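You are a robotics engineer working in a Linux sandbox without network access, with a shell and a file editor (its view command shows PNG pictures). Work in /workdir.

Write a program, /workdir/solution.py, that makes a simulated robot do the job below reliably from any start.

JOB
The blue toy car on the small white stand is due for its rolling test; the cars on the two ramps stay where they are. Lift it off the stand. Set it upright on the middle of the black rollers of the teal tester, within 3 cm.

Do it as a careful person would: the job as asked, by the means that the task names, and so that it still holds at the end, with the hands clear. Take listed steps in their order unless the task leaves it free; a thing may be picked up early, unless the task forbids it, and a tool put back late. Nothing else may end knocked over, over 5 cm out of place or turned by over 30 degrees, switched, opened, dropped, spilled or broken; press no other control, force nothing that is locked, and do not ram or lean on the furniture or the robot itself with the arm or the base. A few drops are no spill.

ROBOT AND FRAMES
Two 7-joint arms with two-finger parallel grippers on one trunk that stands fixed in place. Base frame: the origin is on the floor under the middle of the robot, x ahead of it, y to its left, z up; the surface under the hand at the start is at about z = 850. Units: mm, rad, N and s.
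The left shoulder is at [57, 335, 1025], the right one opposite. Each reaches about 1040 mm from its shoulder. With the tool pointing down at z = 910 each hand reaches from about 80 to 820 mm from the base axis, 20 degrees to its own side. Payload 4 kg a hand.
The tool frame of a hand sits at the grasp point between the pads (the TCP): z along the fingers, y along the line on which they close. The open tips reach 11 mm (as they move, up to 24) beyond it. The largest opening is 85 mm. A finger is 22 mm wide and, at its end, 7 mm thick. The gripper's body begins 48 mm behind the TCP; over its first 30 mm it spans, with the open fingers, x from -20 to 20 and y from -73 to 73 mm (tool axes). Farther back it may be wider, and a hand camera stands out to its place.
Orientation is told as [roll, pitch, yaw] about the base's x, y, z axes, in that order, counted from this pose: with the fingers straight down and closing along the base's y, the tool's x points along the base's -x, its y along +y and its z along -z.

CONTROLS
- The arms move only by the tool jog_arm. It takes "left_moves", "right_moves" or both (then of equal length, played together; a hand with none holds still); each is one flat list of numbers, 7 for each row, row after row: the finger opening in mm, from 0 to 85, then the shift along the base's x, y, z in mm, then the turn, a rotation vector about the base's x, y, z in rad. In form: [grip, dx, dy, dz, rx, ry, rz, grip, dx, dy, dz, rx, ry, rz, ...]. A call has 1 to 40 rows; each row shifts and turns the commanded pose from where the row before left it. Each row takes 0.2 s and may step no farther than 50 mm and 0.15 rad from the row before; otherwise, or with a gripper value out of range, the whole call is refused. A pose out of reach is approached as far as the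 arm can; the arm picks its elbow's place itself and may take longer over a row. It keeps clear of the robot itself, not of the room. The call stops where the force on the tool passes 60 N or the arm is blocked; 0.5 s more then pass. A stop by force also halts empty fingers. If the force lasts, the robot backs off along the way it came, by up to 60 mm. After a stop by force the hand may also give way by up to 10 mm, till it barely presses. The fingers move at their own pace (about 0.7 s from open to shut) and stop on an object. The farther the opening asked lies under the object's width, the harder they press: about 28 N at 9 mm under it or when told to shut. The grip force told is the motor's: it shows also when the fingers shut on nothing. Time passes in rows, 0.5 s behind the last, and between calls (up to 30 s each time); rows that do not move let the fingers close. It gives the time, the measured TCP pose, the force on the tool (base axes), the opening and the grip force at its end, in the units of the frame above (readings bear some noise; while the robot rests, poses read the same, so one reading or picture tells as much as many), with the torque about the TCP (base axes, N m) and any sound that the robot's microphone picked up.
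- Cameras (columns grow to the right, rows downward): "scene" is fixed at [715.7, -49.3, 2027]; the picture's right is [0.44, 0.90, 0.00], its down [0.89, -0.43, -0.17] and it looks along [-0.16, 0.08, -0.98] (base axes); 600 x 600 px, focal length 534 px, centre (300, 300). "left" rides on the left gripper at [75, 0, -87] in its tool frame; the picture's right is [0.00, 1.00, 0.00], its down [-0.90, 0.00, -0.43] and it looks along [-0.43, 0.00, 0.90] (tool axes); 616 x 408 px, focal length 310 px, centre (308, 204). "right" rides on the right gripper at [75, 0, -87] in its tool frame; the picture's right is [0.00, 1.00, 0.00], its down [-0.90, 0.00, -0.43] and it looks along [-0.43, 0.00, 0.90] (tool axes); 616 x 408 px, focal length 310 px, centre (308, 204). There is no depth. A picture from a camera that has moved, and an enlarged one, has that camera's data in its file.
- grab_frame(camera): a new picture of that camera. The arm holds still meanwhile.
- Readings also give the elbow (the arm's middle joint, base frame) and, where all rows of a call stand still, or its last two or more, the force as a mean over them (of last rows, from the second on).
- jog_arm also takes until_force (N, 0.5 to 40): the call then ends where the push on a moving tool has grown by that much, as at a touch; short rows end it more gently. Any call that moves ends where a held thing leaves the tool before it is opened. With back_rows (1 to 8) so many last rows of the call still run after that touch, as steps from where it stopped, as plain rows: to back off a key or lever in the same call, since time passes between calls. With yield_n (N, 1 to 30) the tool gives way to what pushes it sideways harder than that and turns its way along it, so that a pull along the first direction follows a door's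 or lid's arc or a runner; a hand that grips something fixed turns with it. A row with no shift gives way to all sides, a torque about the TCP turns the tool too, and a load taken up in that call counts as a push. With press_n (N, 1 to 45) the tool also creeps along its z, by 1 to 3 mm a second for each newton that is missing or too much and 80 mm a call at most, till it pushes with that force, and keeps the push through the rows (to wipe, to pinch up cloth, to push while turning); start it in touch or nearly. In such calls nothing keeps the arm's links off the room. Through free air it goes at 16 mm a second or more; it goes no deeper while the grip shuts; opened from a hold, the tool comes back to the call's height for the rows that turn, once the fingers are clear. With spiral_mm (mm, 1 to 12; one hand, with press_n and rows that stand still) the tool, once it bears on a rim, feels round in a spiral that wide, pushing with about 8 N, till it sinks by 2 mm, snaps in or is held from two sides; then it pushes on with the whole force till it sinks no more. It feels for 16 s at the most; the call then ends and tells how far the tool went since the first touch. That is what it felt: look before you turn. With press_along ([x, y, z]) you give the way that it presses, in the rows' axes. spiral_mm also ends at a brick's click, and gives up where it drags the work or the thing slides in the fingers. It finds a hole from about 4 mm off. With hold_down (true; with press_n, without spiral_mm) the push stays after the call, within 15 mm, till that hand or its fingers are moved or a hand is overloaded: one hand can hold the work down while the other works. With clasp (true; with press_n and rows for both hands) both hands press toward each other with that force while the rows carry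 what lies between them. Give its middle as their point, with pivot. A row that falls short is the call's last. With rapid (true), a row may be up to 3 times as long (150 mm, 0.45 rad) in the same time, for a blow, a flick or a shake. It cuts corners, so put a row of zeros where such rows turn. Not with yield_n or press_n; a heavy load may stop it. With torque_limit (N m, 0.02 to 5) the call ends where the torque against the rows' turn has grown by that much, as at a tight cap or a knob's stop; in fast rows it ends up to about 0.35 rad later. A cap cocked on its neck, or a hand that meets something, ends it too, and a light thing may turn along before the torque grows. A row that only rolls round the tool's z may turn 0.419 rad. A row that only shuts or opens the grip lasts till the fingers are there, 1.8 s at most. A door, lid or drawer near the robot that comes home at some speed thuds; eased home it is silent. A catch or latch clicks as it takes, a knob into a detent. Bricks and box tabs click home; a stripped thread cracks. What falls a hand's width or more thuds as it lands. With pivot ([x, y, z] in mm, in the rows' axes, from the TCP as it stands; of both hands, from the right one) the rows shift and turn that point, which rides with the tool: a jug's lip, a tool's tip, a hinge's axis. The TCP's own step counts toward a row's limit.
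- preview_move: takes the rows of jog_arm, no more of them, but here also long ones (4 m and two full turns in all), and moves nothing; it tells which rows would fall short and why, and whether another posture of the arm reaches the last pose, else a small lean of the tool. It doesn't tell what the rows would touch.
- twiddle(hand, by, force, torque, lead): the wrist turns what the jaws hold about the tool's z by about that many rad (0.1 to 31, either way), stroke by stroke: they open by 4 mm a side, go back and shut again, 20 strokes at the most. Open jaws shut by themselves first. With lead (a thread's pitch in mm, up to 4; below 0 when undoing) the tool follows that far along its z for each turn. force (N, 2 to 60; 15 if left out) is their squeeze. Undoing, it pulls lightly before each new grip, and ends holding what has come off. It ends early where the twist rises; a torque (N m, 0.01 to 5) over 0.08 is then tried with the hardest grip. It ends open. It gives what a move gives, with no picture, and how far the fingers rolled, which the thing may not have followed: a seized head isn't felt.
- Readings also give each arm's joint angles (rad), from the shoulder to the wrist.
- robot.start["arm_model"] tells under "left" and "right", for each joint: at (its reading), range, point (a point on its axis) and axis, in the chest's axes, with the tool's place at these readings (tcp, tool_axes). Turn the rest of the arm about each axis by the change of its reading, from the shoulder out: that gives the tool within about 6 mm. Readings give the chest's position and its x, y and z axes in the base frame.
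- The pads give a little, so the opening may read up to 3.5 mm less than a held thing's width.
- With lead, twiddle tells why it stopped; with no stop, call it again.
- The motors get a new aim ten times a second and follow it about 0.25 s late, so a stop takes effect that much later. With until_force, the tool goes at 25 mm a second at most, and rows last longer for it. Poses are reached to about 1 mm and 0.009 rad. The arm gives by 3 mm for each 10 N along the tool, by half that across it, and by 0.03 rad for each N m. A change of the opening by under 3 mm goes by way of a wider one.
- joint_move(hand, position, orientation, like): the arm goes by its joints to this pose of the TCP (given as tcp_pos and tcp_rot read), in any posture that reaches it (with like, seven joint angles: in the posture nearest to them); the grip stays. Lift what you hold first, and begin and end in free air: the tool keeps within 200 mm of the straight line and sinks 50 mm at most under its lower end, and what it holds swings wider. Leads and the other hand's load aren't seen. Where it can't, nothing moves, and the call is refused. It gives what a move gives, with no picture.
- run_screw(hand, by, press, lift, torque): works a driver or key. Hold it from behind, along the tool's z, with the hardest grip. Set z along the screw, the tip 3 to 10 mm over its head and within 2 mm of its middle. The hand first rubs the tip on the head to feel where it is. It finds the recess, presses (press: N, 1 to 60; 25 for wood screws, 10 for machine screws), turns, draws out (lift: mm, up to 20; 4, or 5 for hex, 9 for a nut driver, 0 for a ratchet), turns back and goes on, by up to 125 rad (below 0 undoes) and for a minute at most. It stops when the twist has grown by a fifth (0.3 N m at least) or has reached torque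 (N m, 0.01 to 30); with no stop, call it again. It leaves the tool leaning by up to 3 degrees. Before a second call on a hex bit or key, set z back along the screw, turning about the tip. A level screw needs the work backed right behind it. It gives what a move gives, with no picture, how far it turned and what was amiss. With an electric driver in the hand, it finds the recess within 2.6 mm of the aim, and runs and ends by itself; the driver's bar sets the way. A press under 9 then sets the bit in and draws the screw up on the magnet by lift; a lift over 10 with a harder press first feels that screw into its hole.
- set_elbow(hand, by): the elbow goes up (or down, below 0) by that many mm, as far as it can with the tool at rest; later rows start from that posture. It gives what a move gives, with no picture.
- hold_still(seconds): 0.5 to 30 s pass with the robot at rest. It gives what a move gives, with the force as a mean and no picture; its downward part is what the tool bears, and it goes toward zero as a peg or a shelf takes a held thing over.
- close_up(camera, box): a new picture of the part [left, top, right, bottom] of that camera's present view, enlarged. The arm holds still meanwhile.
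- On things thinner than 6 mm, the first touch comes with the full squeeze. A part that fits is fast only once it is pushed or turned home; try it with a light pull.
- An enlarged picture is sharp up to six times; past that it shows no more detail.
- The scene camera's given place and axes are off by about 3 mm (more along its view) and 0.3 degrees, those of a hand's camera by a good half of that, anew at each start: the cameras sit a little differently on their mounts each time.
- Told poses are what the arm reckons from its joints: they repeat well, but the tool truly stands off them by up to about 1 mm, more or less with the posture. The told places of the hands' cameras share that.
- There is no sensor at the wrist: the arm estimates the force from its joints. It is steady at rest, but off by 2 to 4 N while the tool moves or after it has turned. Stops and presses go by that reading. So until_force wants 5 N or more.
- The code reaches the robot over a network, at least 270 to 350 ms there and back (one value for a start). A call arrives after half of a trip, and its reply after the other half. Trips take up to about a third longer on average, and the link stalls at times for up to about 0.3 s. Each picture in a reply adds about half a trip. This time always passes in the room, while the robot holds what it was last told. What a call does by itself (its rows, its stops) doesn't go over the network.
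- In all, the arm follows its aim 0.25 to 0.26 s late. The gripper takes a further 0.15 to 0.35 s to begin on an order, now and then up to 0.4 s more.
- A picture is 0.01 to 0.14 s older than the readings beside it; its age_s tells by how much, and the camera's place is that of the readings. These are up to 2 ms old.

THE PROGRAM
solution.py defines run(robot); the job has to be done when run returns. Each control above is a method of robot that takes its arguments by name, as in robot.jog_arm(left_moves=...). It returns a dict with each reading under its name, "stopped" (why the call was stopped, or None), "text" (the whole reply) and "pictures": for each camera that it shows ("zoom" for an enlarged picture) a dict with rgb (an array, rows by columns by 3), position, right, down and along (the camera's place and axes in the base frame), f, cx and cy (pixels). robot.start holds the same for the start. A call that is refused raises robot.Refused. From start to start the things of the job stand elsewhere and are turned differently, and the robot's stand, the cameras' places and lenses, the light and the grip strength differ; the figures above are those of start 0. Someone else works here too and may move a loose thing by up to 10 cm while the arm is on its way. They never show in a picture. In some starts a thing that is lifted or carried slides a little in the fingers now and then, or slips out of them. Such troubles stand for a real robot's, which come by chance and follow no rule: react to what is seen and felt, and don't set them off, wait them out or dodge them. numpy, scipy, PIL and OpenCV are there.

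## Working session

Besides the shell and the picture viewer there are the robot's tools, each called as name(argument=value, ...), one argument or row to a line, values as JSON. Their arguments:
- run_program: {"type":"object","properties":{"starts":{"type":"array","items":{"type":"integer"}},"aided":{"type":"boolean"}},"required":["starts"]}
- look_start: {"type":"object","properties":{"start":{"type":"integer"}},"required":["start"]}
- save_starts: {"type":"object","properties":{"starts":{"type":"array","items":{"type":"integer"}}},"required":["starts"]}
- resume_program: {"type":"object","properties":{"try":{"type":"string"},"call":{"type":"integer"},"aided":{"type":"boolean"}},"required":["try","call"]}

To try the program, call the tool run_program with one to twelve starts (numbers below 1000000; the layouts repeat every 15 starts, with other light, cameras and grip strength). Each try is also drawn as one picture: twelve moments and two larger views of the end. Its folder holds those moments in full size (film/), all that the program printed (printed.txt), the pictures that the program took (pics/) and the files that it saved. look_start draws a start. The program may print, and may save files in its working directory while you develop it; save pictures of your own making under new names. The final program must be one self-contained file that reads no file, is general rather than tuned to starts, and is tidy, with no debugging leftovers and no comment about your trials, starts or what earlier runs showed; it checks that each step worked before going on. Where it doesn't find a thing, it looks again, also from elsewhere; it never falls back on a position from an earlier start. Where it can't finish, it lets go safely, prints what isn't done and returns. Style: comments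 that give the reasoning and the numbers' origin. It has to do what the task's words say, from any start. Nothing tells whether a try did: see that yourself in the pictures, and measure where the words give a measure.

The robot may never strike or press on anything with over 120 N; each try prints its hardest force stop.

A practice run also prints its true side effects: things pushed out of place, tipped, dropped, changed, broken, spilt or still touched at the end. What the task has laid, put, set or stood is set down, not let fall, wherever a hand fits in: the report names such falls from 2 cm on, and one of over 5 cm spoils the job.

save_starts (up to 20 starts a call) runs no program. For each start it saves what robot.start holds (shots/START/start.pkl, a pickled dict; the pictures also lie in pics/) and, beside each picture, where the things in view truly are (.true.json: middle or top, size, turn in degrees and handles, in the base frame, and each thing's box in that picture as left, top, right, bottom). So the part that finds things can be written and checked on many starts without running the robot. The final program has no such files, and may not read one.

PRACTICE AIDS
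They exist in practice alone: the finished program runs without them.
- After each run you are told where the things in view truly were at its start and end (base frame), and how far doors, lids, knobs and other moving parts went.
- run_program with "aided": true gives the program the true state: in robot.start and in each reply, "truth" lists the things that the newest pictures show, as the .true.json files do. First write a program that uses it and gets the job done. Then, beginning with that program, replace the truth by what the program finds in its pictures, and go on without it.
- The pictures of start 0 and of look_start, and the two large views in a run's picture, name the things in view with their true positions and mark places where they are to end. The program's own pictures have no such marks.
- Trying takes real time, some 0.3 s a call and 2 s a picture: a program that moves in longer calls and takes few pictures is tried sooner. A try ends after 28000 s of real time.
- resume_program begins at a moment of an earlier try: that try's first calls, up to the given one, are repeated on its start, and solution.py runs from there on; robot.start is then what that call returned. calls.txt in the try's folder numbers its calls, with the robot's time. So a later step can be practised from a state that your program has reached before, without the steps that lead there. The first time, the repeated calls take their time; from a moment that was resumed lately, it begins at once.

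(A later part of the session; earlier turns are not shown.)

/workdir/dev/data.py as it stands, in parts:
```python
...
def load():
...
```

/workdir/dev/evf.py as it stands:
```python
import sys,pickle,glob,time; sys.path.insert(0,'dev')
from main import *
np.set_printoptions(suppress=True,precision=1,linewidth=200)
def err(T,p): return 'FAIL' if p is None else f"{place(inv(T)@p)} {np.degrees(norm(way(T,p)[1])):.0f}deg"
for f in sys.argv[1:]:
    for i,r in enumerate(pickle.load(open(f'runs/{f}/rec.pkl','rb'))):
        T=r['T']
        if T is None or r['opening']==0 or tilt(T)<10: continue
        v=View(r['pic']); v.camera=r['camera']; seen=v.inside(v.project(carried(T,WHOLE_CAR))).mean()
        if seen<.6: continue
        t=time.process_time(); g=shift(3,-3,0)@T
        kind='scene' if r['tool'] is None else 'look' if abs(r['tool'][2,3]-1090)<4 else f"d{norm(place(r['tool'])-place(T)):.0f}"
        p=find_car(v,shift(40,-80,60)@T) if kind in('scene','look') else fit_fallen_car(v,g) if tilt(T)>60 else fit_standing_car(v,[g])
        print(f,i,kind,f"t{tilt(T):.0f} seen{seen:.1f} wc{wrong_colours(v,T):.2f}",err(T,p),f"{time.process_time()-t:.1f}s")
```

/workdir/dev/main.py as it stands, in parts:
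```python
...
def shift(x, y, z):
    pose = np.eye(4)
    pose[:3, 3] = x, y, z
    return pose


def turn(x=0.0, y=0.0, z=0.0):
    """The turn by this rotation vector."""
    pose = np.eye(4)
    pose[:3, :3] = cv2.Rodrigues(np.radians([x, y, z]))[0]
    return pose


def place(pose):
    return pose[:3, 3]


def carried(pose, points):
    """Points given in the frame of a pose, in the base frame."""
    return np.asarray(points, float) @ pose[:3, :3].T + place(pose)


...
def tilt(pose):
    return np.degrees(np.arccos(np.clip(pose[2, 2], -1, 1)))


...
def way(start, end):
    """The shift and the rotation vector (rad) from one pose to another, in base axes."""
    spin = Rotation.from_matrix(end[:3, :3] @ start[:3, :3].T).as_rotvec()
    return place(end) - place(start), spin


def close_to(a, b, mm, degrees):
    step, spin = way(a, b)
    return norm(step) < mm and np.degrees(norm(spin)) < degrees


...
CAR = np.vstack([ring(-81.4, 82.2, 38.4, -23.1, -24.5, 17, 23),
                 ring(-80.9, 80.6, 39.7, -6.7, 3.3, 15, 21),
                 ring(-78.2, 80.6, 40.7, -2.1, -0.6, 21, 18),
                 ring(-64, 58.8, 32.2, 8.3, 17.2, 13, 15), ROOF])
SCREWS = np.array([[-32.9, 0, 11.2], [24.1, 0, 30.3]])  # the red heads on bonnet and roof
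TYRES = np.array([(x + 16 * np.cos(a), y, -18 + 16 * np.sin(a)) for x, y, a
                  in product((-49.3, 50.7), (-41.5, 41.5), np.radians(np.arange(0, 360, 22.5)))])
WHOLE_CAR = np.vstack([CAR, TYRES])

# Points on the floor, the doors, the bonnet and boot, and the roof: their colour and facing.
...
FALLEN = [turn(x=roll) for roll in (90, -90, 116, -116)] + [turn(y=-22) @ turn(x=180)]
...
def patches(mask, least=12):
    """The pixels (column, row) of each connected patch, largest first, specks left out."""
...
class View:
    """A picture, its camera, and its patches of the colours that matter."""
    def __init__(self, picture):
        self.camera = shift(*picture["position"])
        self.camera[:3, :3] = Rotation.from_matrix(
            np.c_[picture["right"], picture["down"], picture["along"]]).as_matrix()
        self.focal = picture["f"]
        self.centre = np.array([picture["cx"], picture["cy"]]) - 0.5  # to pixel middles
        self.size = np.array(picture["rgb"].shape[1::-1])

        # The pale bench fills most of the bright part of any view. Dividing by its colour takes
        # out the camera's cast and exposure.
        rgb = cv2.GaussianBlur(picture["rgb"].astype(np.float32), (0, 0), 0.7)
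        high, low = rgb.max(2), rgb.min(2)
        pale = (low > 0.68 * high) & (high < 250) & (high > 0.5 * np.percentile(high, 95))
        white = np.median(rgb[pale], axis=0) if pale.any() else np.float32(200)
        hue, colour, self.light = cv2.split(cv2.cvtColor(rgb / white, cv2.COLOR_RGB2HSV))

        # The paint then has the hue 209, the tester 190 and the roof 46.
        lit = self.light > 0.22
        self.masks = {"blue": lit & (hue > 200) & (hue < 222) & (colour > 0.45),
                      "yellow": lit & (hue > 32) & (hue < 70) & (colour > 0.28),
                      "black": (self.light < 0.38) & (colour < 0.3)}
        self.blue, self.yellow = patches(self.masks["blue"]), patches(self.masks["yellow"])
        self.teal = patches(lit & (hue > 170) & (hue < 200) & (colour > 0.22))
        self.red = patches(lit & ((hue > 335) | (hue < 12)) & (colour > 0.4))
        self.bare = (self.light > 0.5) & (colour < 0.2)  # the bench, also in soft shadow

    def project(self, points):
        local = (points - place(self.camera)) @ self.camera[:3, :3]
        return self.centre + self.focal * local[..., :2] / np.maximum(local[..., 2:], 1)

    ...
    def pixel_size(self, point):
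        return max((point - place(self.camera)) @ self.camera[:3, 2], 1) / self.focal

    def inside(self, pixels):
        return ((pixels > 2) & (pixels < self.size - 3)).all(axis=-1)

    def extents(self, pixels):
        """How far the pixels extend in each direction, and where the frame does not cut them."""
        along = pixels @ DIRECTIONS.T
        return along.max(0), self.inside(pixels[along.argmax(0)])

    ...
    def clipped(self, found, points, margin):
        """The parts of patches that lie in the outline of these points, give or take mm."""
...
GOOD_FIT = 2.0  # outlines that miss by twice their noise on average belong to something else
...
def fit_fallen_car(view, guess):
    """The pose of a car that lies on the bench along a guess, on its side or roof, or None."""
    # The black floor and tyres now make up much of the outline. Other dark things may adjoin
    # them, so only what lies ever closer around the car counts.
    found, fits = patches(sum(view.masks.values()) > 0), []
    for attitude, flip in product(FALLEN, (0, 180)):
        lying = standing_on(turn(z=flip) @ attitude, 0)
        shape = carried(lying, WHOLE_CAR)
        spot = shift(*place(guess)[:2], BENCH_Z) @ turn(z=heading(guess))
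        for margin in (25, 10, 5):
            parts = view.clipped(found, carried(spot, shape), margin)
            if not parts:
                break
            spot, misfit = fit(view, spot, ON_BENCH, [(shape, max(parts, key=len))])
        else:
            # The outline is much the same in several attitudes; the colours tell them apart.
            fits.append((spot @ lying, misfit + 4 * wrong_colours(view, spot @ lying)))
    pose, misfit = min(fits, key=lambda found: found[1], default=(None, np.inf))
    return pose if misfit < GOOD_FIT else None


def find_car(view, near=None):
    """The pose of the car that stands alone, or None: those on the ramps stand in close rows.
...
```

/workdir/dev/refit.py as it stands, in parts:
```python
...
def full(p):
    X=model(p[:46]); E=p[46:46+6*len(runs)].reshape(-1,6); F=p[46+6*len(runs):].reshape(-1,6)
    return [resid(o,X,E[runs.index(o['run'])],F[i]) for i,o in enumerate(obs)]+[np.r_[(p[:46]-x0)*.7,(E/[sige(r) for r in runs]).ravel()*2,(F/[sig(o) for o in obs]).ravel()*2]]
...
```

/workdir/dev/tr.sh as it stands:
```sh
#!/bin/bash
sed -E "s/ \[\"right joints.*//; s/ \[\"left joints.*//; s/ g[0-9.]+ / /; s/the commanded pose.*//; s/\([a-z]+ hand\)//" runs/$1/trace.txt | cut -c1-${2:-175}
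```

```bash
cd /workdir && sed -n 798,850p dev/main.py; cat dev/recm.py; python dev/evf.py 013_start36 014_start40 014_start41 014_start42 014_start43
```

```text
    def carry(self, grip, goal):
        """Lift the car and bring it over its goal; tell whether it is there, still well held."""
        hand = self.hand
        for below in (self.car, goal):
            arrived = hand.move(self.aloft(below) @ inv(self.held), step=STEADY)
            self.car = hand.pose @ self.held
            if not arrived or abs(hand.width - grip.width) >= 8:
                return False
            if 0 in grip.rolls:  # a fallen car needs no exact place; touch will do for it
                self.locate_held_car()
        return True

    def set_down(self, goal):
        """Lower the car until something bears it; aiming a little too deep makes sure of that."""
        hand = self.hand
        for depth in (4, 8, 12, 16):
            before, target = hand.pose, shift(0, 0, -depth) @ goal @ inv(self.held)
            free = hand.move(at_height(target, before[2, 3]), target, step=SLOW, until_force=6)
            self.car = hand.pose @ self.held
            # A stop well above the goal may be an error of the force reading; a real one repeats.
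            borne = self.car[2, 3] < goal[2, 3] + 5 or close_to(before, hand.pose, 3, 3)
            if (borne and not free) or not hand.holds_something():
                break
        self.held = None

    def let_go(self):
        """Open the fingers, though never on a car in mid-air, and draw back to see the car."""
        hand = self.hand
        if self.held is not None and hand.holds_something():
            self.set_down(self.on_bench(hand.pose @ self.held))
        self.held = None
        if hand.holds_something():
            hand.set_fingers(min(hand.width + 14, OPEN))
        distance = OVERVIEW - (inv(hand.pose) @ self.car)[2, 3]
        if distance > 30 and hand.pose[2, 3] < TRAVEL_Z - 30:
            hand.move(backed_off(hand.pose, min(distance, OVERVIEW)), step=STEADY)
        if hand.opening != OPEN:
            hand.set_fingers(OPEN)


def run(robot):
    job = Job(robot)
    try:
        job.do()
    except (GiveUp, robot.Refused) as reason:
        if job.hand.opening != OPEN:
            job.let_go()
        print(f"Not done: the car is not set on the rollers ({reason}).")
import sys,pickle; sys.path.insert(0,'dev')
from main import *
from PIL import Image
R=[r for r in pickle.load(open(f'runs/{sys.argv[1]}/rec.pkl','rb')) if r['tool'] is not None and r['opening']>0 and r['T'] is not None and tilt(r['T'])>45][:8]
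ims=[]
for r in R:
    v=View(r['pic']); v.camera=r['camera']; im=r['pic']['rgb'].copy()
    cv2.polylines(im,[cv2.convexHull((v.project(carried(r['T'],CAR))*16).astype(np.int32))],True,(255,0,0),1,cv2.LINE_AA,4); ims.append(cv2.resize(im,(462,306)))
while len(ims)%4: ims.append(ims[0]*0)
Image.fromarray(np.vstack([np.hstack(ims[i:i+4]) for i in range(0,len(ims),4)])).save('/tmp/m.png')
013_start36 1 scene t158 seen1.0 wc0.88 FAIL 3.0s
013_start36 2 d188 t158 seen1.0 wc0.00 [-1.  -0.2  2.1] 2deg 1.3s
013_start36 3 scene t158 seen1.0 wc1.00 FAIL 3.0s
013_start36 4 d68 t158 seen1.0 wc0.00 [-1.2 -0.2  1.8] 2deg 1.3s
013_start36 7 d153 t116 seen1.0 wc0.00 FAIL 1.1s
013_start36 8 d183 t116 seen1.0 wc0.00 FAIL 1.6s
013_start36 9 scene t116 seen1.0 wc0.08 [ 1.4 -0.6  3.4] 2deg 1.3s
013_start36 10 d65 t116 seen0.9 wc0.00 FAIL 1.1s
014_start40 4 d229 t26 seen0.6 wc0.00 [ 0.7  1.5 -0. ] 3deg 0.1s
014_start40 5 d197 t26 seen1.0 wc0.00 [-1.2 -0.7  2.3] 2deg 0.1s
014_start40 6 d79 t26 seen0.9 wc0.20 [-0.3 -0.2  0.6] 1deg 0.1s
014_start40 13 d278 t159 seen1.0 wc0.38 FAIL 1.1s
014_start40 14 scene t159 seen1.0 wc0.75 FAIL 3.4s
014_start40 15 look t159 seen1.0 wc0.38 [-1.1 -0.5  2.2] 2deg 1.3s
014_start40 16 d190 t159 seen1.0 wc0.00 [ 0.8 -0.6  0.8] 3deg 1.3s
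014_start40 17 scene t159 seen1.0 wc0.75 FAIL 3.6s
014_start40 18 d70 t159 seen1.0 wc0.00 FAIL 1.6s
014_start40 19 d156 t116 seen1.0 wc0.00 [2.5 0.7 0.5] 179deg 1.5s
014_start40 20 look t116 seen1.0 wc0.17 [-1.2  2.   3.5] 2deg 1.0s
014_start41 4 d289 t116 seen0.9 wc0.00 [-3.  -0.8 -0.8] 1deg 1.0s
014_start41 5 scene t116 seen1.0 wc0.00 [-7.3 -0.5  3.8] 1deg 1.2s
014_start41 6 look t116 seen1.0 wc0.00 [0.7 0.5 1.4] 2deg 1.3s
014_start41 7 d185 t116 seen1.0 wc0.00 [1.5 0.7 1.1] 1deg 1.3s
014_start41 8 scene t116 seen1.0 wc0.00 [-7.4 -0.4  3.9] 1deg 1.2s
014_start41 9 d67 t116 seen0.9 wc0.00 FAIL 1.4s
014_start42 23 scene t174 seen1.0 wc0.17 [-3.7  0.5 -3.5] 9deg 1.2s
014_start42 24 look t174 seen1.0 wc0.00 FAIL 1.7s
014_start42 25 d188 t174 seen1.0 wc0.00 [-13.4   3.9  -8.8] 177deg 1.4s
014_start42 26 scene t174 seen1.0 wc0.17 [-3.7  0.5 -3.6] 9deg 1.7s
014_start42 27 d68 t174 seen1.0 wc0.00 FAIL 1.7s
014_start42 28 d162 t116 seen1.0 wc0.00 [-4.2 -0.5 -5.5] 4deg 1.5s
014_start42 29 look t116 seen1.0 wc0.17 [1. 2. 0.] 4deg 1.4s
014_start43 31 d278 t116 seen1.0 wc0.00 [ 0.  -1.6  2.6] 4deg 1.0s
014_start43 32 scene t116 seen1.0 wc0.25 [ 1.5 -2.4 -1.6] 1deg 1.0s
014_start43 33 look t116 seen1.0 wc0.00 [ 0.6 -2.   3. ] 3deg 1.6s
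014_start43 34 d186 t116 seen1.0 wc0.00 [ 1.1 -2.2  1.6] 2deg 1.6s
014_start43 35 scene t116 seen1.0 wc0.25 FAIL 3.9s
014_start43 36 d65 t116 seen0.9 wc0.00 [-3.3  2.2  1.4] 4deg 1.5s
```

```bash
cd /workdir && dev/tr.sh 014_start43 220 | grep -n -B6 -A3 -i "passed\|60 N" | head -50; ls runs/014_start43 runs/014_start43/pics | head -20
```

```text
86-67 107.5 r [759.1, -164.5, 971.6] [-0.007, -0.527, 0.002] F[-2.1, 0.9, 2.1] w85.1 q[0.0, 0.8, -0.6, 1.2, 0.8, 0.9, 2.4] 
87-68 truth [([785.0, -165.0, 934.0], 0.0, 0)]
88-  locate_car:  [785.1, -165.1, 934.0] h-0.2 t0.2
89-69 111.3 r [784.5, -164.4, 928.7] [-0.007, -0.527, 0.0] F[-2.3, 0.2, 1.5] w85.1 q[0.0, 0.9, -0.5, 1.1, 0.8, 0.8, 2.4] 
90-70 113.2 r [784.8, -164.8, 929.6] [-0.007, -0.529, -0.003] F[-0.1, 0.6, 2.4] w81.2 q[0.0, 0.9, -0.5, 1.1, 0.8, 0.8, 2.4] 
91-71 116.6 r [587.0, 142.6, 963.4] [0.01, -0.527, 0.955] F[3.5, -1.4, -3.5] w81.2 q[0.2, 0.9, -0.9, 1.2, 0.8, 0.8, 2.9] 
92:72 121.2 r [773.0, -146.4, 972.9] [0.009, -0.531, 0.051] F[-3.1, -1.1, 1.4] w10.4 q[0.0, 0.8, -0.6, 1.1, 0.8, 0.9, 2.5] ['stops so far: 1, the hardest at 60 N', 'stopped in row 17 : the force on the tool passed its limit
93:73 122.6 r [772.7, -145.5, 971.9] [0.01, -0.531, 0.049] F[-1.0, 2.1, 0.8] w0.0 q[0.0, 0.8, -0.6, 1.1, 0.8, 0.9, 2.5] ['stops so far: 1, the hardest at 60 N']
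94-74 truth [([820.0, -119.0, 938.0], 68.0, 5)]
95:75 125.6 r [687.5, -151.9, 1117.4] [0.01, -0.531, 0.049] F[0.9, 2.3, -1.9] w0.0 q[-0.0, 0.5, -0.7, 1.2, 0.6, 1.1, 2.5] ['stops so far: 1, the hardest at 60 N']
96:76 127.4 r [686.9, -150.7, 1117.9] [0.01, -0.531, 0.049] F[0.1, 0.9, -0.8] w84.8 q[-0.0, 0.5, -0.7, 1.2, 0.6, 1.1, 2.5] ['stops so far: 1, the hardest at 60 N']
97-77 truth [([820.0, -119.0, 938.0], 68.0, 5)]
98-  locate_car:  [819.9, -119.0, 938.3] h67.6 t4.7
99-78 right hand would fall short: row 3, 4, 5, 6, 7 (row 3: joint 7 at its end (1 is at the shoulder); short by 51.0 mm and 0.506 rad; another posture of t
100-79 right hand would fall short: row 3, 4, 5, 6, 7 (row 3: joint 7 at its end (1 is at the shoulder); short by 22.0 mm and 0.611 rad; another posture of t
101-80 right hand would fall short: row 2, 3, 4, 5, 6, 7 (row 2: joint 7 at its end (1 is at the shoulder); short by 1.0 mm and 1.257 rad; another posture of
102-81 right hand would fall short: row 3, 4, 5, 6, 7 (row 3: joint 7 at its end (1 is at the shoulder); short by 49.0 mm and 0.471 rad; another posture of t
103-82 right hand would fall short: row 3, 4, 5, 6, 7 (row 3: joint 7 at its end (1 is at the shoulder); short by 22.0 mm and 0.559 rad; another posture of t
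104-83 right hand would fall short: row 2, 3, 4, 5, 6, 7 (row 2: joint 7 at its end (1 is at the shoulder); short by 1.0 mm and 1.257 rad; another posture of
105-  PLAN right w81 z[ 0.5   0.   -0.87] x[0.87 0.   0.5 ] legs4 goal [786.8, -166.3, 932.9] h-0.1 t0.1
106:85 136.1 r [781.8, -208.7, 1072.0] [0.018, 0.607, -1.958] F[-3.9, 6.2, 1.2] w84.8 q[-0.2, 1.0, -0.6, 0.4, 0.0, 1.5, 1.1] ['stops so far: 1, the hardest at 60 N']
107-86 truth [([820.0, -119.0, 938.0], 68.0, 5)]
108-  locate_car:  [819.9, -119.0, 938.3] h67.6 t4.7
109:87 138.7 r [808.5, -144.6, 974.8] [0.014, 0.606, -1.951] F[-3.8, 6.7, -0.3] w84.8 q[-0.1, 1.1, -0.6, 0.5, 0.0, 1.3, 1.1] ['stops so far: 1, the hardest at 60 N']
110-88 truth [([820.0, -119.0, 938.0], 68.0, 5)]
111-  locate_car:  [819.9, -119.0, 938.3] h67.6 t4.7
112:89 142.4 r [819.7, -118.2, 933.1] [0.012, 0.606, -1.962] F[-1.0, -2.0, 1.7] w84.8 q[-0.1, 1.2, -0.6, 0.5, 0.0, 1.2, 1.1] ['stops so far: 1, the hardest at 60 N']
113:90 144.3 r [819.6, -118.7, 933.8] [0.021, 0.6, -1.957] F[-0.4, -2.2, 2.1] w81.2 q[-0.1, 1.2, -0.6, 0.5, 0.0, 1.2, 1.1] ['stops so far: 1, the hardest at 60 N']
114:91 145.5 r [819.7, -118.0, 967.7] [0.019, 0.598, -1.957] F[-0.8, -1.1, -0.5] w81.2 q[-0.0, 1.2, -0.6, 0.4, 0.0, 1.3, 1.0] ['stops so far: 1, the hardest at 60 N']
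115-92 truth [([820.0, -119.0, 972.0], 68.0, 4)]
116-  locate_held_car:  [819.9, -119.2, 972.2] h67.7 t4.6 held [ 1.7  0.2 -4. ]
117:93 149.3 r [786.8, -167.3, 964.5] [0.005, 0.523, 3.129] F[1.2, -1.2, -3.0] w81.2 q[0.3, 0.8, 0.0, 1.1, 0.2, 0.8, -0.4] ['stops so far: 1, the hardest at 60 N']
118-94 truth [([787.0, -167.0, 970.0], 0.0, 0)]
119-  locate_held_car:  [786.6, -167.4, 969.5] h-0.2 t0.7 held [ 1.7  0.3 -3.8]
120:95 152.8 r [787.3, -165.3, 930.9] [0.005, 0.515, 3.131] F[-0.1, 1.0, 3.8] w81.2 q[0.3, 0.8, 0.0, 1.1, 0.2, 0.7, -0.4] ['stops so far: 1, the hardest at 60 N', "stopped in row 10 : the force on the tool changed by as much
121:96 154.3 r [787.4, -165.4, 931.0] [0.005, 0.515, 3.131] F[-1.5, -1.6, 3.0] w85.1 q[0.3, 0.8, 0.0, 1.1, 0.2, 0.7, -0.4] ['stops so far: 1, the hardest at 60 N']
122:97 156.8 r [702.9, -163.2, 1078.9] [0.007, 0.513, 3.142] F[-1.7, -1.3, 2.0] w85.1 q[0.3, 0.5, 0.0, 1.2, 0.2, 1.0, -0.4] ['stops so far: 1, the hardest at 60 N']
123-98 truth [([785.0, -165.0, 934.0], 0.0, 0)]
124-  locate_car:  [785.1, -165.1, 934.0] h-0.2 t0.2
125-DROP 0.12
126-  PLAN right w81 z[ 0.5   0.   -0.87] x[-0.87  0.   -0.5 ] legs4 goal [786.8, -166.3, 932.9] h-0.1 t0.1
127:100 165.6 r [700.2, -163.3, 1075.1] [0.004, -0.531, -0.005] F[1.4, -6.7, 2.3] w85.1 q[-0.0, 0.6, -0.6, 1.2, 0.6, 1.0, 2.4] ['stops so far: 1, the hardest at 60 N']
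128-101 truth [([785.0, -165.0, 934.0], 0.0, 0)]
129-  locate_car:  [785.1, -165.1, 934.0] h-0.2 t0.2
130:102 168.1 r [759.2, -164.5, 972.5] [0.003, -0.529, -0.007] F[0.4, -5.0, -2.0] w85.1 q[0.0, 0.8, -0.5, 1.2, 0.7, 0.8, 2.4] ['stops so far: 1, the hardest at 60 N']
131-103 truth [([785.0, -165.0, 934.0], 0.0, 0)]
132-  locate_car:  [785.1, -165.1, 934.0] h-0.2 t0.2
133:104 171.9 r [784.4, -164.3, 928.9] [-0.003, -0.52, -0.004] F[2.3, -0.1, 1.8] w85.1 q[0.1, 0.9, -0.5, 1.1, 0.8, 0.8, 2.4] ['stops so far: 1, the hardest at 60 N']
134:105 173.8 r [784.1, -164.0, 929.6] [-0.009, -0.525, 0.0] F[0.4, 0.6, 3.0] w81.2 q[0.1, 0.9, -0.5, 1.1, 0.8, 0.8, 2.4] ['stops so far: 1, the hardest at 60 N']
135:106 177.2 r [587.0, 142.7, 964.1] [-0.005, -0.52, 0.958] F[5.1, -5.3, 0.1] w81.2 q[0.3, 0.9, -0.9, 1.2, 0.8, 0.8, 2.9] ['stops so far: 1, the hardest at 60 N']
runs/014_start43:
calls.txt
film
film.png
pics
printed.txt
rec.pkl
solution.py
trace.txt

runs/014_start43/pics:
000_left.json
000_left.png
000_right.json
000_right.png
000_scene.json
000_scene.png
006_right.json
006_right.png
009_right.json
```

```bash
cd /workdir && cat > dev/crops.py <<'E'
import sys,pickle; sys.path.insert(0,'dev')
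from main import *
from PIL import Image
ims=[]
for a in sys.argv[1:]:
    f,idx=a.split(':'); R=pickle.load(open(f'runs/{f}/rec.pkl','rb'))
    for i in idx.split(','):
        r=R[int(i)]; v=View(r['pic']); v.camera=r['camera']; p=v.project(carried(r['T'],WHOLE_CAR)); c=(p.min(0)+p.max(0))/2; s=(p.max(0)-p.min(0)).max()*.65
        M=np.array([[150/s,0,150-150/s*c[0]],[0,150/s,150-150/s*c[1]]])
        m=np.full(r['pic']['rgb'].shape,255,np.uint8)
        for k,col in(('blue',(0,80,255)),('yellow',(255,220,0)),('black',(0,0,0))): m[v.masks[k]]=col
        a_=cv2.warpAffine(r['pic']['rgb'],M,(300,300),flags=cv2.INTER_CUBIC); b=cv2.warpAffine(m,M,(300,300),flags=cv2.INTER_NEAREST)
        for sh,col in((CAR,(255,0,0)),(WHOLE_CAR,(0,200,0))):
            q=v.project(carried(r['T'],sh))@M[:,:2].T+M[:,2]; cv2.polylines(b,[cv2.convexHull((q*16).astype(np.int32))],True,col,1,cv2.LINE_AA,4)
        cv2.putText(a_,f'{f[-2:]}:{i}',(4,14),0,.5,(255,0,0)); ims.append(np.vstack([a_,b]))
while len(ims)%6: ims.append(ims[0]*0)
Image.fromarray(np.vstack([np.hstack(ims[i:i+6]) for i in range(0,len(ims),6)])).save('/tmp/m.png')
E
python dev/crops.py 013_start36:1,7,10 014_start40:13,14,18,19 014_start41:9 014_start42:24,25,27 014_start43:35
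```

```text
(no output)
```

View /tmp/m.png

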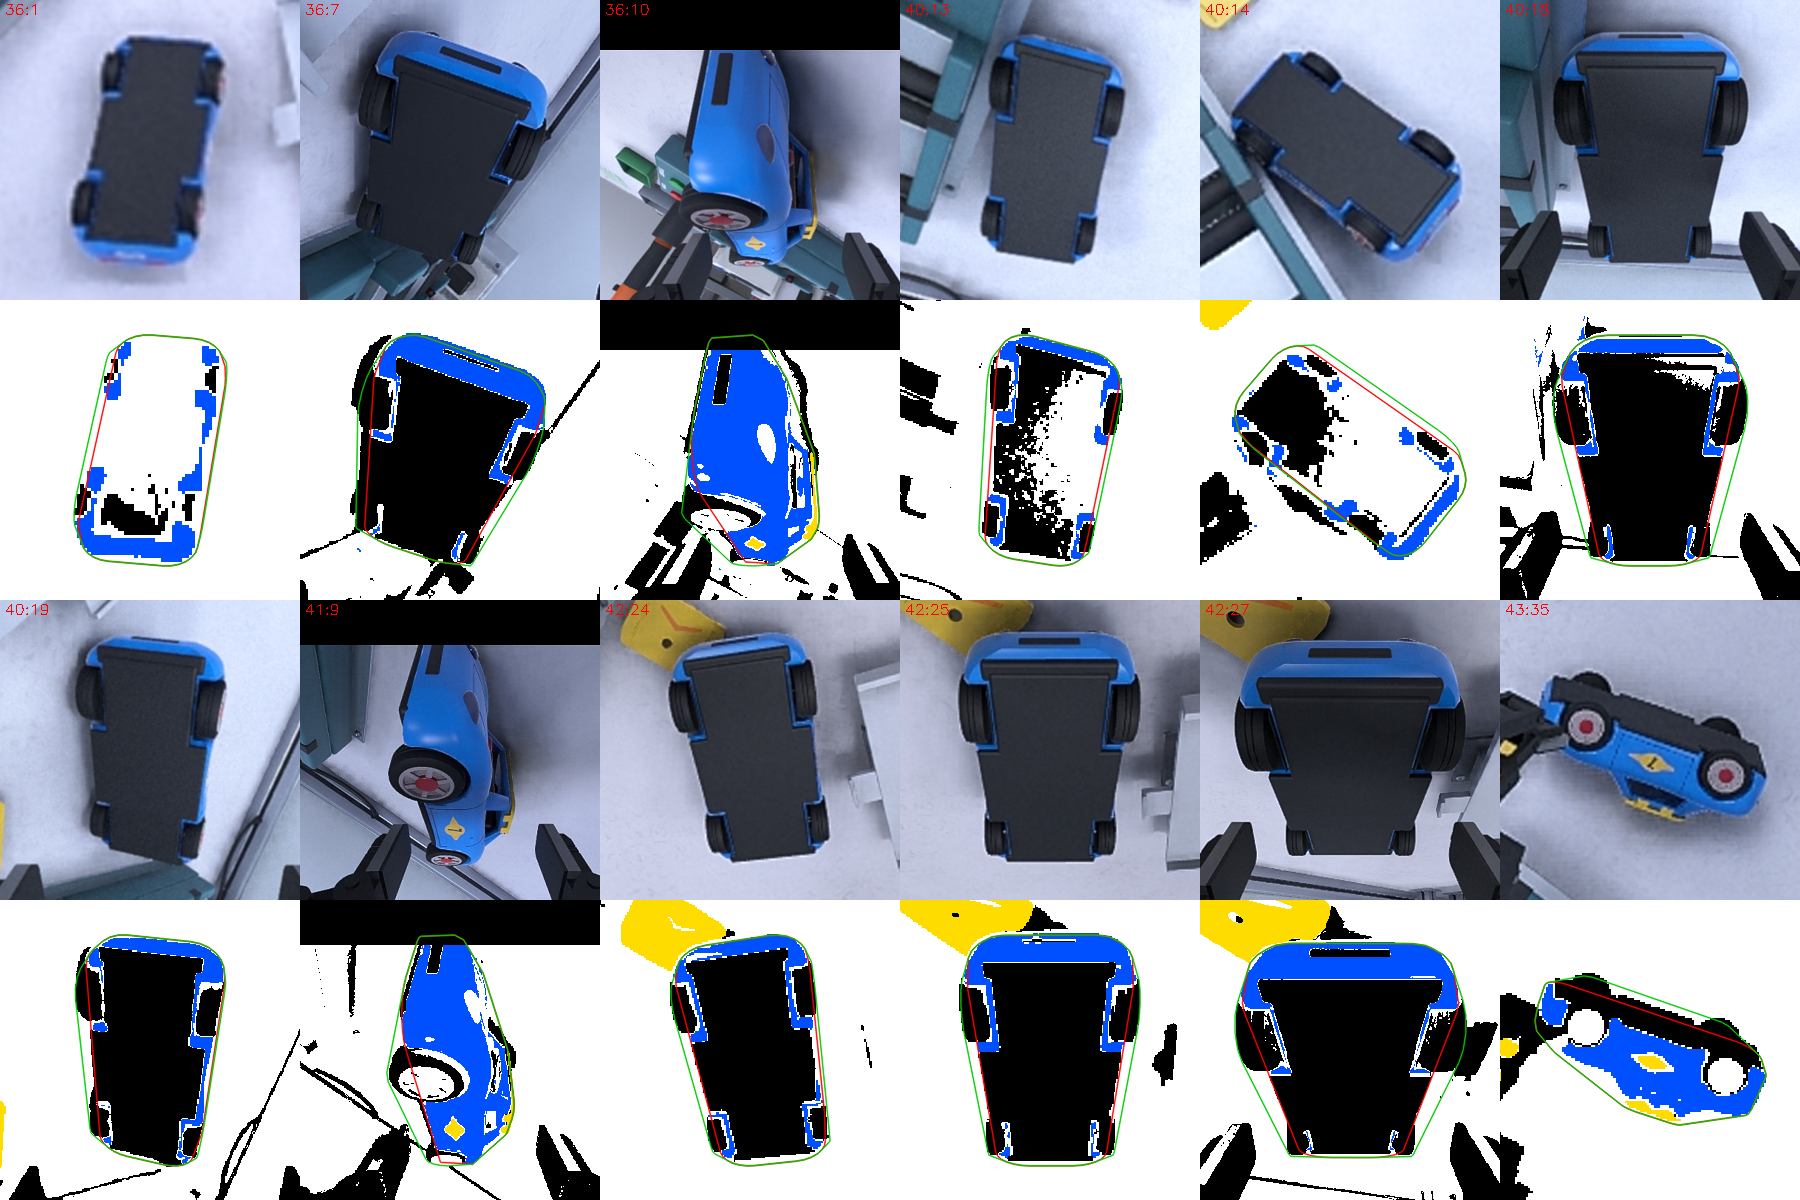

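```bash
cd /workdir && cat > dev/fall.py <<'E'
import sys,pickle,glob,time; sys.path.insert(0,'dev')
import main
from main import *
np.set_printoptions(suppress=True,precision=1,linewidth=200)
def data(runs=None):
    out=[]
    for f in runs or sorted(glob.glob('runs/*/rec.pkl')):
        for i,r in enumerate(pickle.load(open(f,'rb'))):
            T=r.get('T')
            if T is None or r['opening']==0 or tilt(T)<60: continue
            v=View(r['pic']); v.camera=r['camera']; seen=v.inside(v.project(carried(T,WHOLE_CAR))).mean()
            if seen<.6: continue
            kind='scene' if r['tool'] is None else 'look' if abs(r['tool'][2,3]-1090)<4 else f"d{norm(place(r['tool'])-place(T)):.0f}"
            out.append((f"{f[5:8]}_{f.split('/')[1][9:]}:{i}",kind,v,T,r))
    return out
if __name__=='__main__':
    for name,kind,v,T,r in data():
        rgb = cv2.GaussianBlur(r['pic']["rgb"].astype(np.float32), (0, 0), 0.7)
        high, low = rgb.max(2), rgb.min(2)
        pale = (low > 0.68 * high) & (high < 250) & (high > 0.5 * np.percentile(high, 95))
        hue,col,l=cv2.split(cv2.cvtColor(rgb/np.median(rgb[pale],axis=0),cv2.COLOR_RGB2HSV))
        m=cv2.fillConvexPoly(np.zeros(l.shape,np.uint8),cv2.convexHull(v.project(carried(T,WHOLE_CAR)).round().astype(np.int32)),1)
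        k=int(3/v.pixel_size(place(T)))*2+3
        out=(cv2.dilate(m,np.ones((2*k+1,2*k+1)))>0)&~(cv2.dilate(m,np.ones((k,k)))>0)
        a=l[(m>0)&(col<.3)&(l<.55)]; b=l[out]
        print(name,kind,f"t{tilt(T):.0f}",(100*np.percentile(a,[10,50,80,90])).round(),(100*np.percentile(b,[2,10,25])).round())
E
python dev/fall.py
```

```text
012_36:1 scene t158 [39. 42. 43. 44.] [108. 117. 124.]
013_36:1 scene t158 [37. 40. 41. 42.] [104. 113. 119.]
013_36:2 d188 t158 [23. 31. 32. 33.] [30. 42. 65.]
013_36:3 scene t158 [37. 42. 43. 44.] [105. 113. 120.]
013_36:4 d68 t158 [17. 25. 31. 33.] [27. 31. 54.]
013_36:7 d153 t116 [20. 23. 24. 25.] [19. 28. 40.]
013_36:8 d183 t116 [21. 28. 36. 45.] [24. 33. 41.]
013_36:9 scene t116 [29. 36. 38. 40.] [37. 53. 89.]
013_36:10 d65 t116 [20. 26. 39. 48.] [27. 30. 37.]
014_40:13 d278 t159 [31. 38. 40. 41.] [38. 53. 75.]
014_40:14 scene t159 [32. 39. 40. 41.] [25. 34. 64.]
014_40:15 look t159 [30. 36. 39. 40.] [40. 54. 68.]
014_40:16 d190 t159 [26. 33. 35. 36.] [38. 55. 72.]
014_40:17 scene t159 [31. 38. 40. 40.] [24. 32. 59.]
014_40:18 d70 t159 [22. 29. 34. 35.] [34. 40. 56.]
014_40:19 d156 t116 [22. 25. 27. 28.] [40. 54. 80.]
014_40:20 look t116 [20. 23. 24. 25.] [72. 79. 85.]
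014_41:4 d289 t116 [16. 21. 22. 25.] [60. 85. 94.]
014_41:5 scene t116 [16. 18. 21. 39.] [79. 83. 86.]
014_41:6 look t116 [15. 25. 30. 33.] [66. 71. 77.]
014_41:7 d185 t116 [17. 27. 40. 45.] [49. 55. 65.]
014_41:8 scene t116 [15. 18. 20. 35.] [77. 83. 86.]
014_41:9 d67 t116 [16. 23. 39. 45.] [28. 44. 54.]
014_42:23 scene t174 [27. 31. 32. 32.] [63. 66. 74.]
014_42:24 look t174 [23. 27. 28. 28.] [41. 57. 69.]
014_42:25 d188 t174 [22. 26. 27. 27.] [35. 45. 67.]
014_42:26 scene t174 [27. 30. 31. 31.] [63. 65. 74.]
014_42:27 d68 t174 [14. 20. 26. 27.] [20. 37. 48.]
014_42:28 d162 t116 [19. 22. 24. 25.] [31. 41. 57.]
014_42:29 look t116 [16. 20. 21. 22.] [45. 54. 80.]
014_43:31 d278 t116 [21. 37. 41. 43.] [51. 56. 67.]
014_43:32 scene t116 [21. 29. 31. 43.] [63. 67. 72.]
014_43:33 look t116 [21. 36. 39. 40.] [55. 61. 72.]
014_43:34 d186 t116 [19. 29. 41. 46.] [41. 45. 53.]
014_43:35 scene t116 [20. 29. 35. 50.] [20. 60. 67.]
014_43:36 d65 t116 [17. 25. 37. 44.] [25. 37. 45.]
```

```bash
cd /workdir && cat > dev/fall2.py <<'E'
from fall import *
D=data()
def hsv(r):
    rgb = cv2.GaussianBlur(r['pic']["rgb"].astype(np.float32), (0, 0), 0.7)
    high, low = rgb.max(2), rgb.min(2)
    pale = (low > 0.68 * high) & (high < 250) & (high > 0.5 * np.percentile(high, 95))
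    return cv2.split(cv2.cvtColor(rgb/np.median(rgb[pale],axis=0),cv2.COLOR_RGB2HSV))
def shape(p):
    R,yt,r2,y2,xf,xr,wf,wr,zf,zr,zw=p
    t=np.array([(x + r * np.cos(a), s*y, zw + r * np.sin(a)) for x, s,(r,y), a in product((-49.3, 50.7), (-1,1),((R,yt),(r2,y2)), np.radians(np.arange(0, 360, 22.5)))])
    f=np.array([(xf,wf,zf),(xf,-wf,zf),(xr,wr,zr),(xr,-wr,zr)])
    return np.vstack([CAR,t,f])
obs=[]
for name,kind,v,T,r in D:
    if kind=='scene': continue
    h,c,l=hsv(r); g=(c<.3)&(l<.5)
    px=np.vstack(v.clipped(patches(g),carried(T,WHOLE_CAR),0)); lim=1.25*np.median(l[px[:,1],px[:,0]])
    m=(g&(l<lim))|v.masks['blue']|v.masks['yellow']
    px=np.vstack(v.clipped(patches(m),carried(T,WHOLE_CAR),5)); obs.append((name,v,T,*v.extents(px)))
p0=np.array([16,40,13,42,-75,80,28,28,-25,-25,-18.])
def gaps(p,q):
    S=shape(p); out=[]
    for (name,v,T,e,w),b in zip(obs,q):
        x,vis=v.extents(v.project(carried(T@shift(*b[:3])@turn(*b[3:]),S)))
        out.append((x-e-.3)*(w&vis)/(0.7+0.4/v.pixel_size(place(T))))
    return np.array(out)
def res(z):
    g=gaps(z[:11],z[11:].reshape(-1,6)).ravel(); return np.r_[g/(1+(g/1.)**2)**.4,(z[:11]-p0)/3,z[11:]/.5]
z=optimize.least_squares(res,np.r_[p0,np.zeros(6*len(obs))],max_nfev=25).x
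print(z[:11]); g=abs(gaps(z[:11],z[11:].reshape(-1,6)))
for o,a,b in zip(obs,g,z[11:].reshape(-1,6)): print(o[0],f"{np.minimum(a,10)[a>0].mean():.2f} {np.median(a[a>0]):.2f}",b)
E
cd dev && cd .. && time PYTHONPATH=dev python dev/fall2.py
```

```text
Traceback (most recent call last):
  File "/workdir/dev/fall2.py", line 1, in <module>
    from fall import *
  File "/workdir/dev/fall.py", line 2, in <module>
    import main
  File "/workdir/dev/main.py", line 12, in <module>
    import cv2
ModuleNotFoundError: No module named 'cv2'

real	0m0.059s
user	0m0.051s
sys	0m0.008s
```

```bash
cd /workdir && time python dev/fall2.py
```

```text
[ 16.   40.9  14.7  42.  -75.6  79.3  28.8  27.8 -25.6 -24.6 -17.5]
013_36:2 1.50 0.51 [-0.  -0.1  0.1  0.   0.1  0.1]
013_36:4 1.42 0.25 [-0.  -0.2  0.3 -0.  -0.3  0.4]
013_36:7 2.45 0.91 [-0.6 -0.3 -0.  -0.2  0.8  0.1]
013_36:8 2.68 2.07 [ 0.1 -0.5 -0.2 -0.2 -0.6 -0.3]
013_36:10 3.11 1.86 [-0.1 -0.2 -0.3  0.2 -0.3 -0. ]
014_40:13 1.70 1.27 [-0.7  0.   0.4 -0.  -0.3 -0.4]
014_40:15 0.98 0.62 [-1.  -0.2  0.4 -0.1 -0.3 -0.3]
014_40:16 1.35 0.47 [-0.1 -0.3  0.5 -0.  -0.6 -0.1]
014_40:18 2.46 1.97 [-0.3  0.1 -0.1  0.1 -0.2 -0.2]
014_40:19 0.67 0.36 [ 0.2  0.6  0.3  0.2 -0.6  0.2]
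014_40:20 1.04 0.61 [-0.2  0.2  0.4  0.2  0.1  0.2]
014_41:4 0.68 0.55 [-0.7  0.3  0.4 -0.5  0.3  0.4]
014_41:6 0.86 0.52 [ 0.3 -0.2  0.5 -0.2 -0.2  0.1]
014_41:7 0.99 0.53 [ 0.6  0.1  0.7 -0.1 -0.3  0.4]
014_41:9 1.18 0.54 [-0.1  0.1  0.6  0.2 -0.2  0.4]
014_42:24 1.64 1.07 [-0.6  0.6  0.5  0.2 -0.5 -0.1]
014_42:25 1.38 0.33 [-0.5  0.5  0.7  0.1 -0.4 -0. ]
014_42:27 2.52 0.53 [-0.1  0.3  0.7 -0.  -0.5  0. ]
014_42:28 0.69 0.51 [-0.5 -0.1  0.1 -0.2  0.2 -0.2]
014_42:29 0.69 0.43 [ 0.4  1.1 -0.1  0.2  0.4  0.3]
014_43:31 0.95 0.57 [-0.2 -0.2  0.6  0.1 -0.4 -0.3]
014_43:33 0.98 0.63 [ 0.1 -0.   0.8  0.1 -0.2 -0.3]
014_43:34 1.02 0.62 [ 0.4 -0.2  0.5 -0.  -0.1 -0.5]
014_43:36 1.89 1.03 [-0.   0.3  0.5  0.1 -0.4  0.1]
real	0m12.580s
user	0m15.799s
sys	0m0.248s
```

```bash
cd /workdir && cp dev/main.py dev/main_v2.py && python - <<'E'
import re
s=open('dev/main.py').read()
s=s.replace('''"black": (self.light < 0.38) & (colour < 0.3)}''','''"black": (self.light < 0.5) & (colour < 0.3)}''')
s=s.replace('''TYRES = np.array([(x + 16 * np.cos(a), y, -18 + 16 * np.sin(a)) for x, y, a
                  in product((-49.3, 50.7), (-41.5, 41.5), np.radians(np.arange(0, 360, 22.5)))])
WHOLE_CAR = np.vstack([CAR, TYRES])''','''TYRES = np.array([(x + 16 * np.cos(a), y, -18 + 16 * np.sin(a)) for x, y, a
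                  in product((-49.3, 50.7), (-41.5, 41.5), np.radians(np.arange(0, 360, 22.5)))])
FLOOR = np.array(list(product((-75.6, 79.3), (-28.3, 28.3), [-25])))
WHOLE_CAR = np.vstack([CAR, TYRES, FLOOR])''')
a=s.index('    # The black floor and tyres now make up'); b=s.index('    for attitude, flip in product(FALLEN')
s=s[:a]+'''    # The black floor and tyres now make up much of the outline. As the light falls, they have a
    # fifth to a half of the bench's brightness; the shadows beside them are always a little paler.
    black = view.clipped(patches(view.masks["black"]), carried(guess, WHOLE_CAR), 0)
    if not black:
        return None
    columns, rows = np.vstack(black).T
    dark = view.masks["black"] & (view.light < 1.25 * np.median(view.light[rows, columns]))
    found, fits = patches(dark | view.masks["blue"] | view.masks["yellow"]), []
'''+s[b:]
s=s.replace('''        for margin in (25, 10, 5):
            parts''','''        for margin in (25, 10, 5):  # other dark things may adjoin; close in on the car
            parts''')
s=s.replace('''    return pose if misfit < GOOD_FIT else None


def find_car''','''    DBG[:]=sorted(fits,key=lambda f:f[1])
    return pose if misfit < 2 * GOOD_FIT else None
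DBG=[]

def find_car''')
open('dev/main.py','w').write(s)
E
cat > dev/fall3.py <<'E'
from fall import *
from multiprocessing import Pool
def err(T,p): return 'FAIL' if p is None else f"{place(inv(T)@p)} {np.degrees(norm(way(T,p)[1])):.0f}d"
D=data([f'runs/{a}/rec.pkl' for a in sys.argv[1:]])
def one(i):
    name,kind,v,T,r=D[i]; main.DBG[:]=[]
    p=find_car(v,shift(40,-80,60)@T) if kind in('scene','look') else fit_fallen_car(v,shift(3,-3,0)@T)
    good=p is not None and close_to(p,T,9 if kind=='scene' else 5,5)
    return good,f"{name} {kind} t{tilt(T):.0f} {err(T,p)} | "+' '.join(f"{m:.1f}({np.degrees(norm(way(T,q)[1])):.0f}d)" for q,m in main.DBG[:4])
R=Pool(4).map(one,range(len(D)))
for g,l in R: print(' ' if g else '!',l)
print(sum(g for g,l in R),len(R))
E
nproc; OMP_NUM_THREADS=1 OPENBLAS_NUM_THREADS=1 timeout 300 python dev/fall3.py
```

```text
2
! 012_36:1 scene t158 [1.5 1.2 0.1] 5d | 0.5(5d) 2.7(171d) 3.4(63d) 3.6(161d)
! 013_36:1 scene t158 [1.2 1.  0. ] 6d | 0.5(6d) 2.7(171d) 3.4(63d) 3.6(67d)
  013_36:2 d188 t158 [-1.1 -0.2  2. ] 2d | 0.9(2d) 3.1(65d) 4.7(153d) 4.8(66d)
! 013_36:3 scene t158 [1.2 0.9 0. ] 6d | 0.5(6d) 2.2(171d) 3.4(63d) 3.5(175d)
  013_36:4 d68 t158 [-0.2  1.2  2.2] 4d | 2.6(4d) 6.9(167d) 7.7(83d) 8.1(70d)
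! 013_36:7 d153 t116 [ -3.6  -6.6 -13.3] 177d | 2.3(177d) 2.7(24d) 3.1(6d) 3.7(177d)
! 013_36:8 d183 t116 [-1.4 -6.3 -3.4] 5d | 1.6(5d) 2.1(173d) 4.7(24d) 5.0(171d)
! 013_36:9 scene t116 [ 3.7 -1.1  3.7] 179d | 1.9(179d) 2.0(1d) 2.0(178d) 3.0(31d)
! 013_36:10 d65 t116 [ 7.6 -4.6  0.3] 179d | 3.6(179d) 3.8(20d) 5.4(4d) 5.8(174d)
  014_40:13 d278 t159 [-3.6 -0.7 -0.4] 1d | 1.4(1d) 1.8(179d) 3.3(86d) 3.9(59d)
! 014_40:14 scene t159 [-1.6  6.6 -2.5] 171d | 1.0(171d) 3.4(162d) 3.5(34d) 3.7(75d)
  014_40:15 look t159 [-2.5  0.3 -0.1] 1d | 0.7(1d) 1.7(179d) 4.0(60d) 4.2(168d)
  014_40:16 d190 t159 [ 0.9 -0.7  0.8] 3d | 0.3(3d) 2.0(178d) 4.7(62d) 4.7(160d)
! 014_40:17 scene t159 [-1.7  6.7 -2.7] 171d | 1.0(171d) 3.5(162d) 3.7(85d) 3.7(61d)
  014_40:18 d70 t159 [-1.6  1.1 -3.7] 5d | 1.7(5d) 5.1(141d) 5.8(71d) 5.9(67d)
! 014_40:19 d156 t116 [2.7 1.2 1.6] 180d | 0.5(180d) 0.6(1d) 2.7(179d) 3.7(20d)
! 014_40:20 look t116 [-1.4  2.2  4.5] 3d | 0.8(3d) 1.2(179d) 2.0(19d) 2.0(180d)
  014_41:4 d289 t116 [-1.2  0.2  0.7] 2d | 0.3(2d) 1.3(180d) 4.2(179d) 4.5(175d)
  014_41:5 scene t116 [-7.3 -0.4  4.5] 1d | 0.6(1d) 1.3(176d) 1.5(18d) 1.7(176d)
  014_41:6 look t116 [0.9 0.6 1.6] 2d | 0.7(2d) 1.7(180d) 2.4(179d) 3.1(29d)
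  014_41:7 d185 t116 [2.4 2.5 1.7] 1d | 0.7(1d) 2.2(180d) 4.7(21d) 6.0(155d)
  014_41:8 scene t116 [-7.5 -0.3  4.7] 1d | 0.5(1d) 1.3(176d) 1.8(18d) 2.4(178d)
  014_41:9 d67 t116 [1.7 1.6 1.5] 1d | 0.6(1d) 1.8(180d) 3.5(23d) 5.7(179d)
! 014_42:23 scene t174 [-3.7  0.5 -3.5] 9d | 1.1(9d) 1.9(178d) 2.6(174d) 2.6(178d)
! 014_42:24 look t174 [-9.6  1.6 -9.5] 180d | 2.3(180d) 3.5(89d) 4.1(164d) 4.4(66d)
! 014_42:25 d188 t174 [-11.5   3.4  -8.9] 178d | 2.3(178d) 3.0(19d) 4.9(91d) 6.1(68d)
! 014_42:26 scene t174 [-3.8  0.5 -3.6] 9d | 1.0(9d) 2.0(179d) 2.6(175d) 2.6(178d)
! 014_42:27 d68 t174 FAIL | 4.2(176d) 5.0(4d) 7.0(151d) 7.0(63d)
! 014_42:28 d162 t116 [ 2.   0.1 -0.2] 180d | 0.4(180d) 0.5(1d) 3.9(178d) 4.0(20d)
  014_42:29 look t116 [0.6 2.3 2.1] 2d | 0.7(2d) 1.2(178d) 1.8(18d) 2.0(180d)
  014_43:31 d278 t116 [-0.2 -1.6  2.2] 3d | 0.6(3d) 1.7(179d) 2.8(178d) 2.9(28d)
  014_43:32 scene t116 [ 1.5 -2.4 -1.6] 1d | 0.6(1d) 1.8(177d) 2.2(30d) 2.4(177d)
  014_43:33 look t116 [ 0.5 -1.1  2.2] 2d | 0.7(2d) 1.8(179d) 2.1(27d) 2.9(178d)
  014_43:34 d186 t116 [-0.5  0.4  1.6] 3d | 1.0(3d) 1.5(180d) 4.9(21d) 5.4(179d)
! 014_43:35 scene t116 [1.3 1.9 1.2] 179d | 2.8(179d) 4.3(179d) 4.6(10d) 5.0(30d)
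  014_43:36 d65 t116 [-0.7  0.2  0.9] 1d | 0.9(1d) 2.6(179d) 5.0(22d) 6.5(177d)
18 36
```

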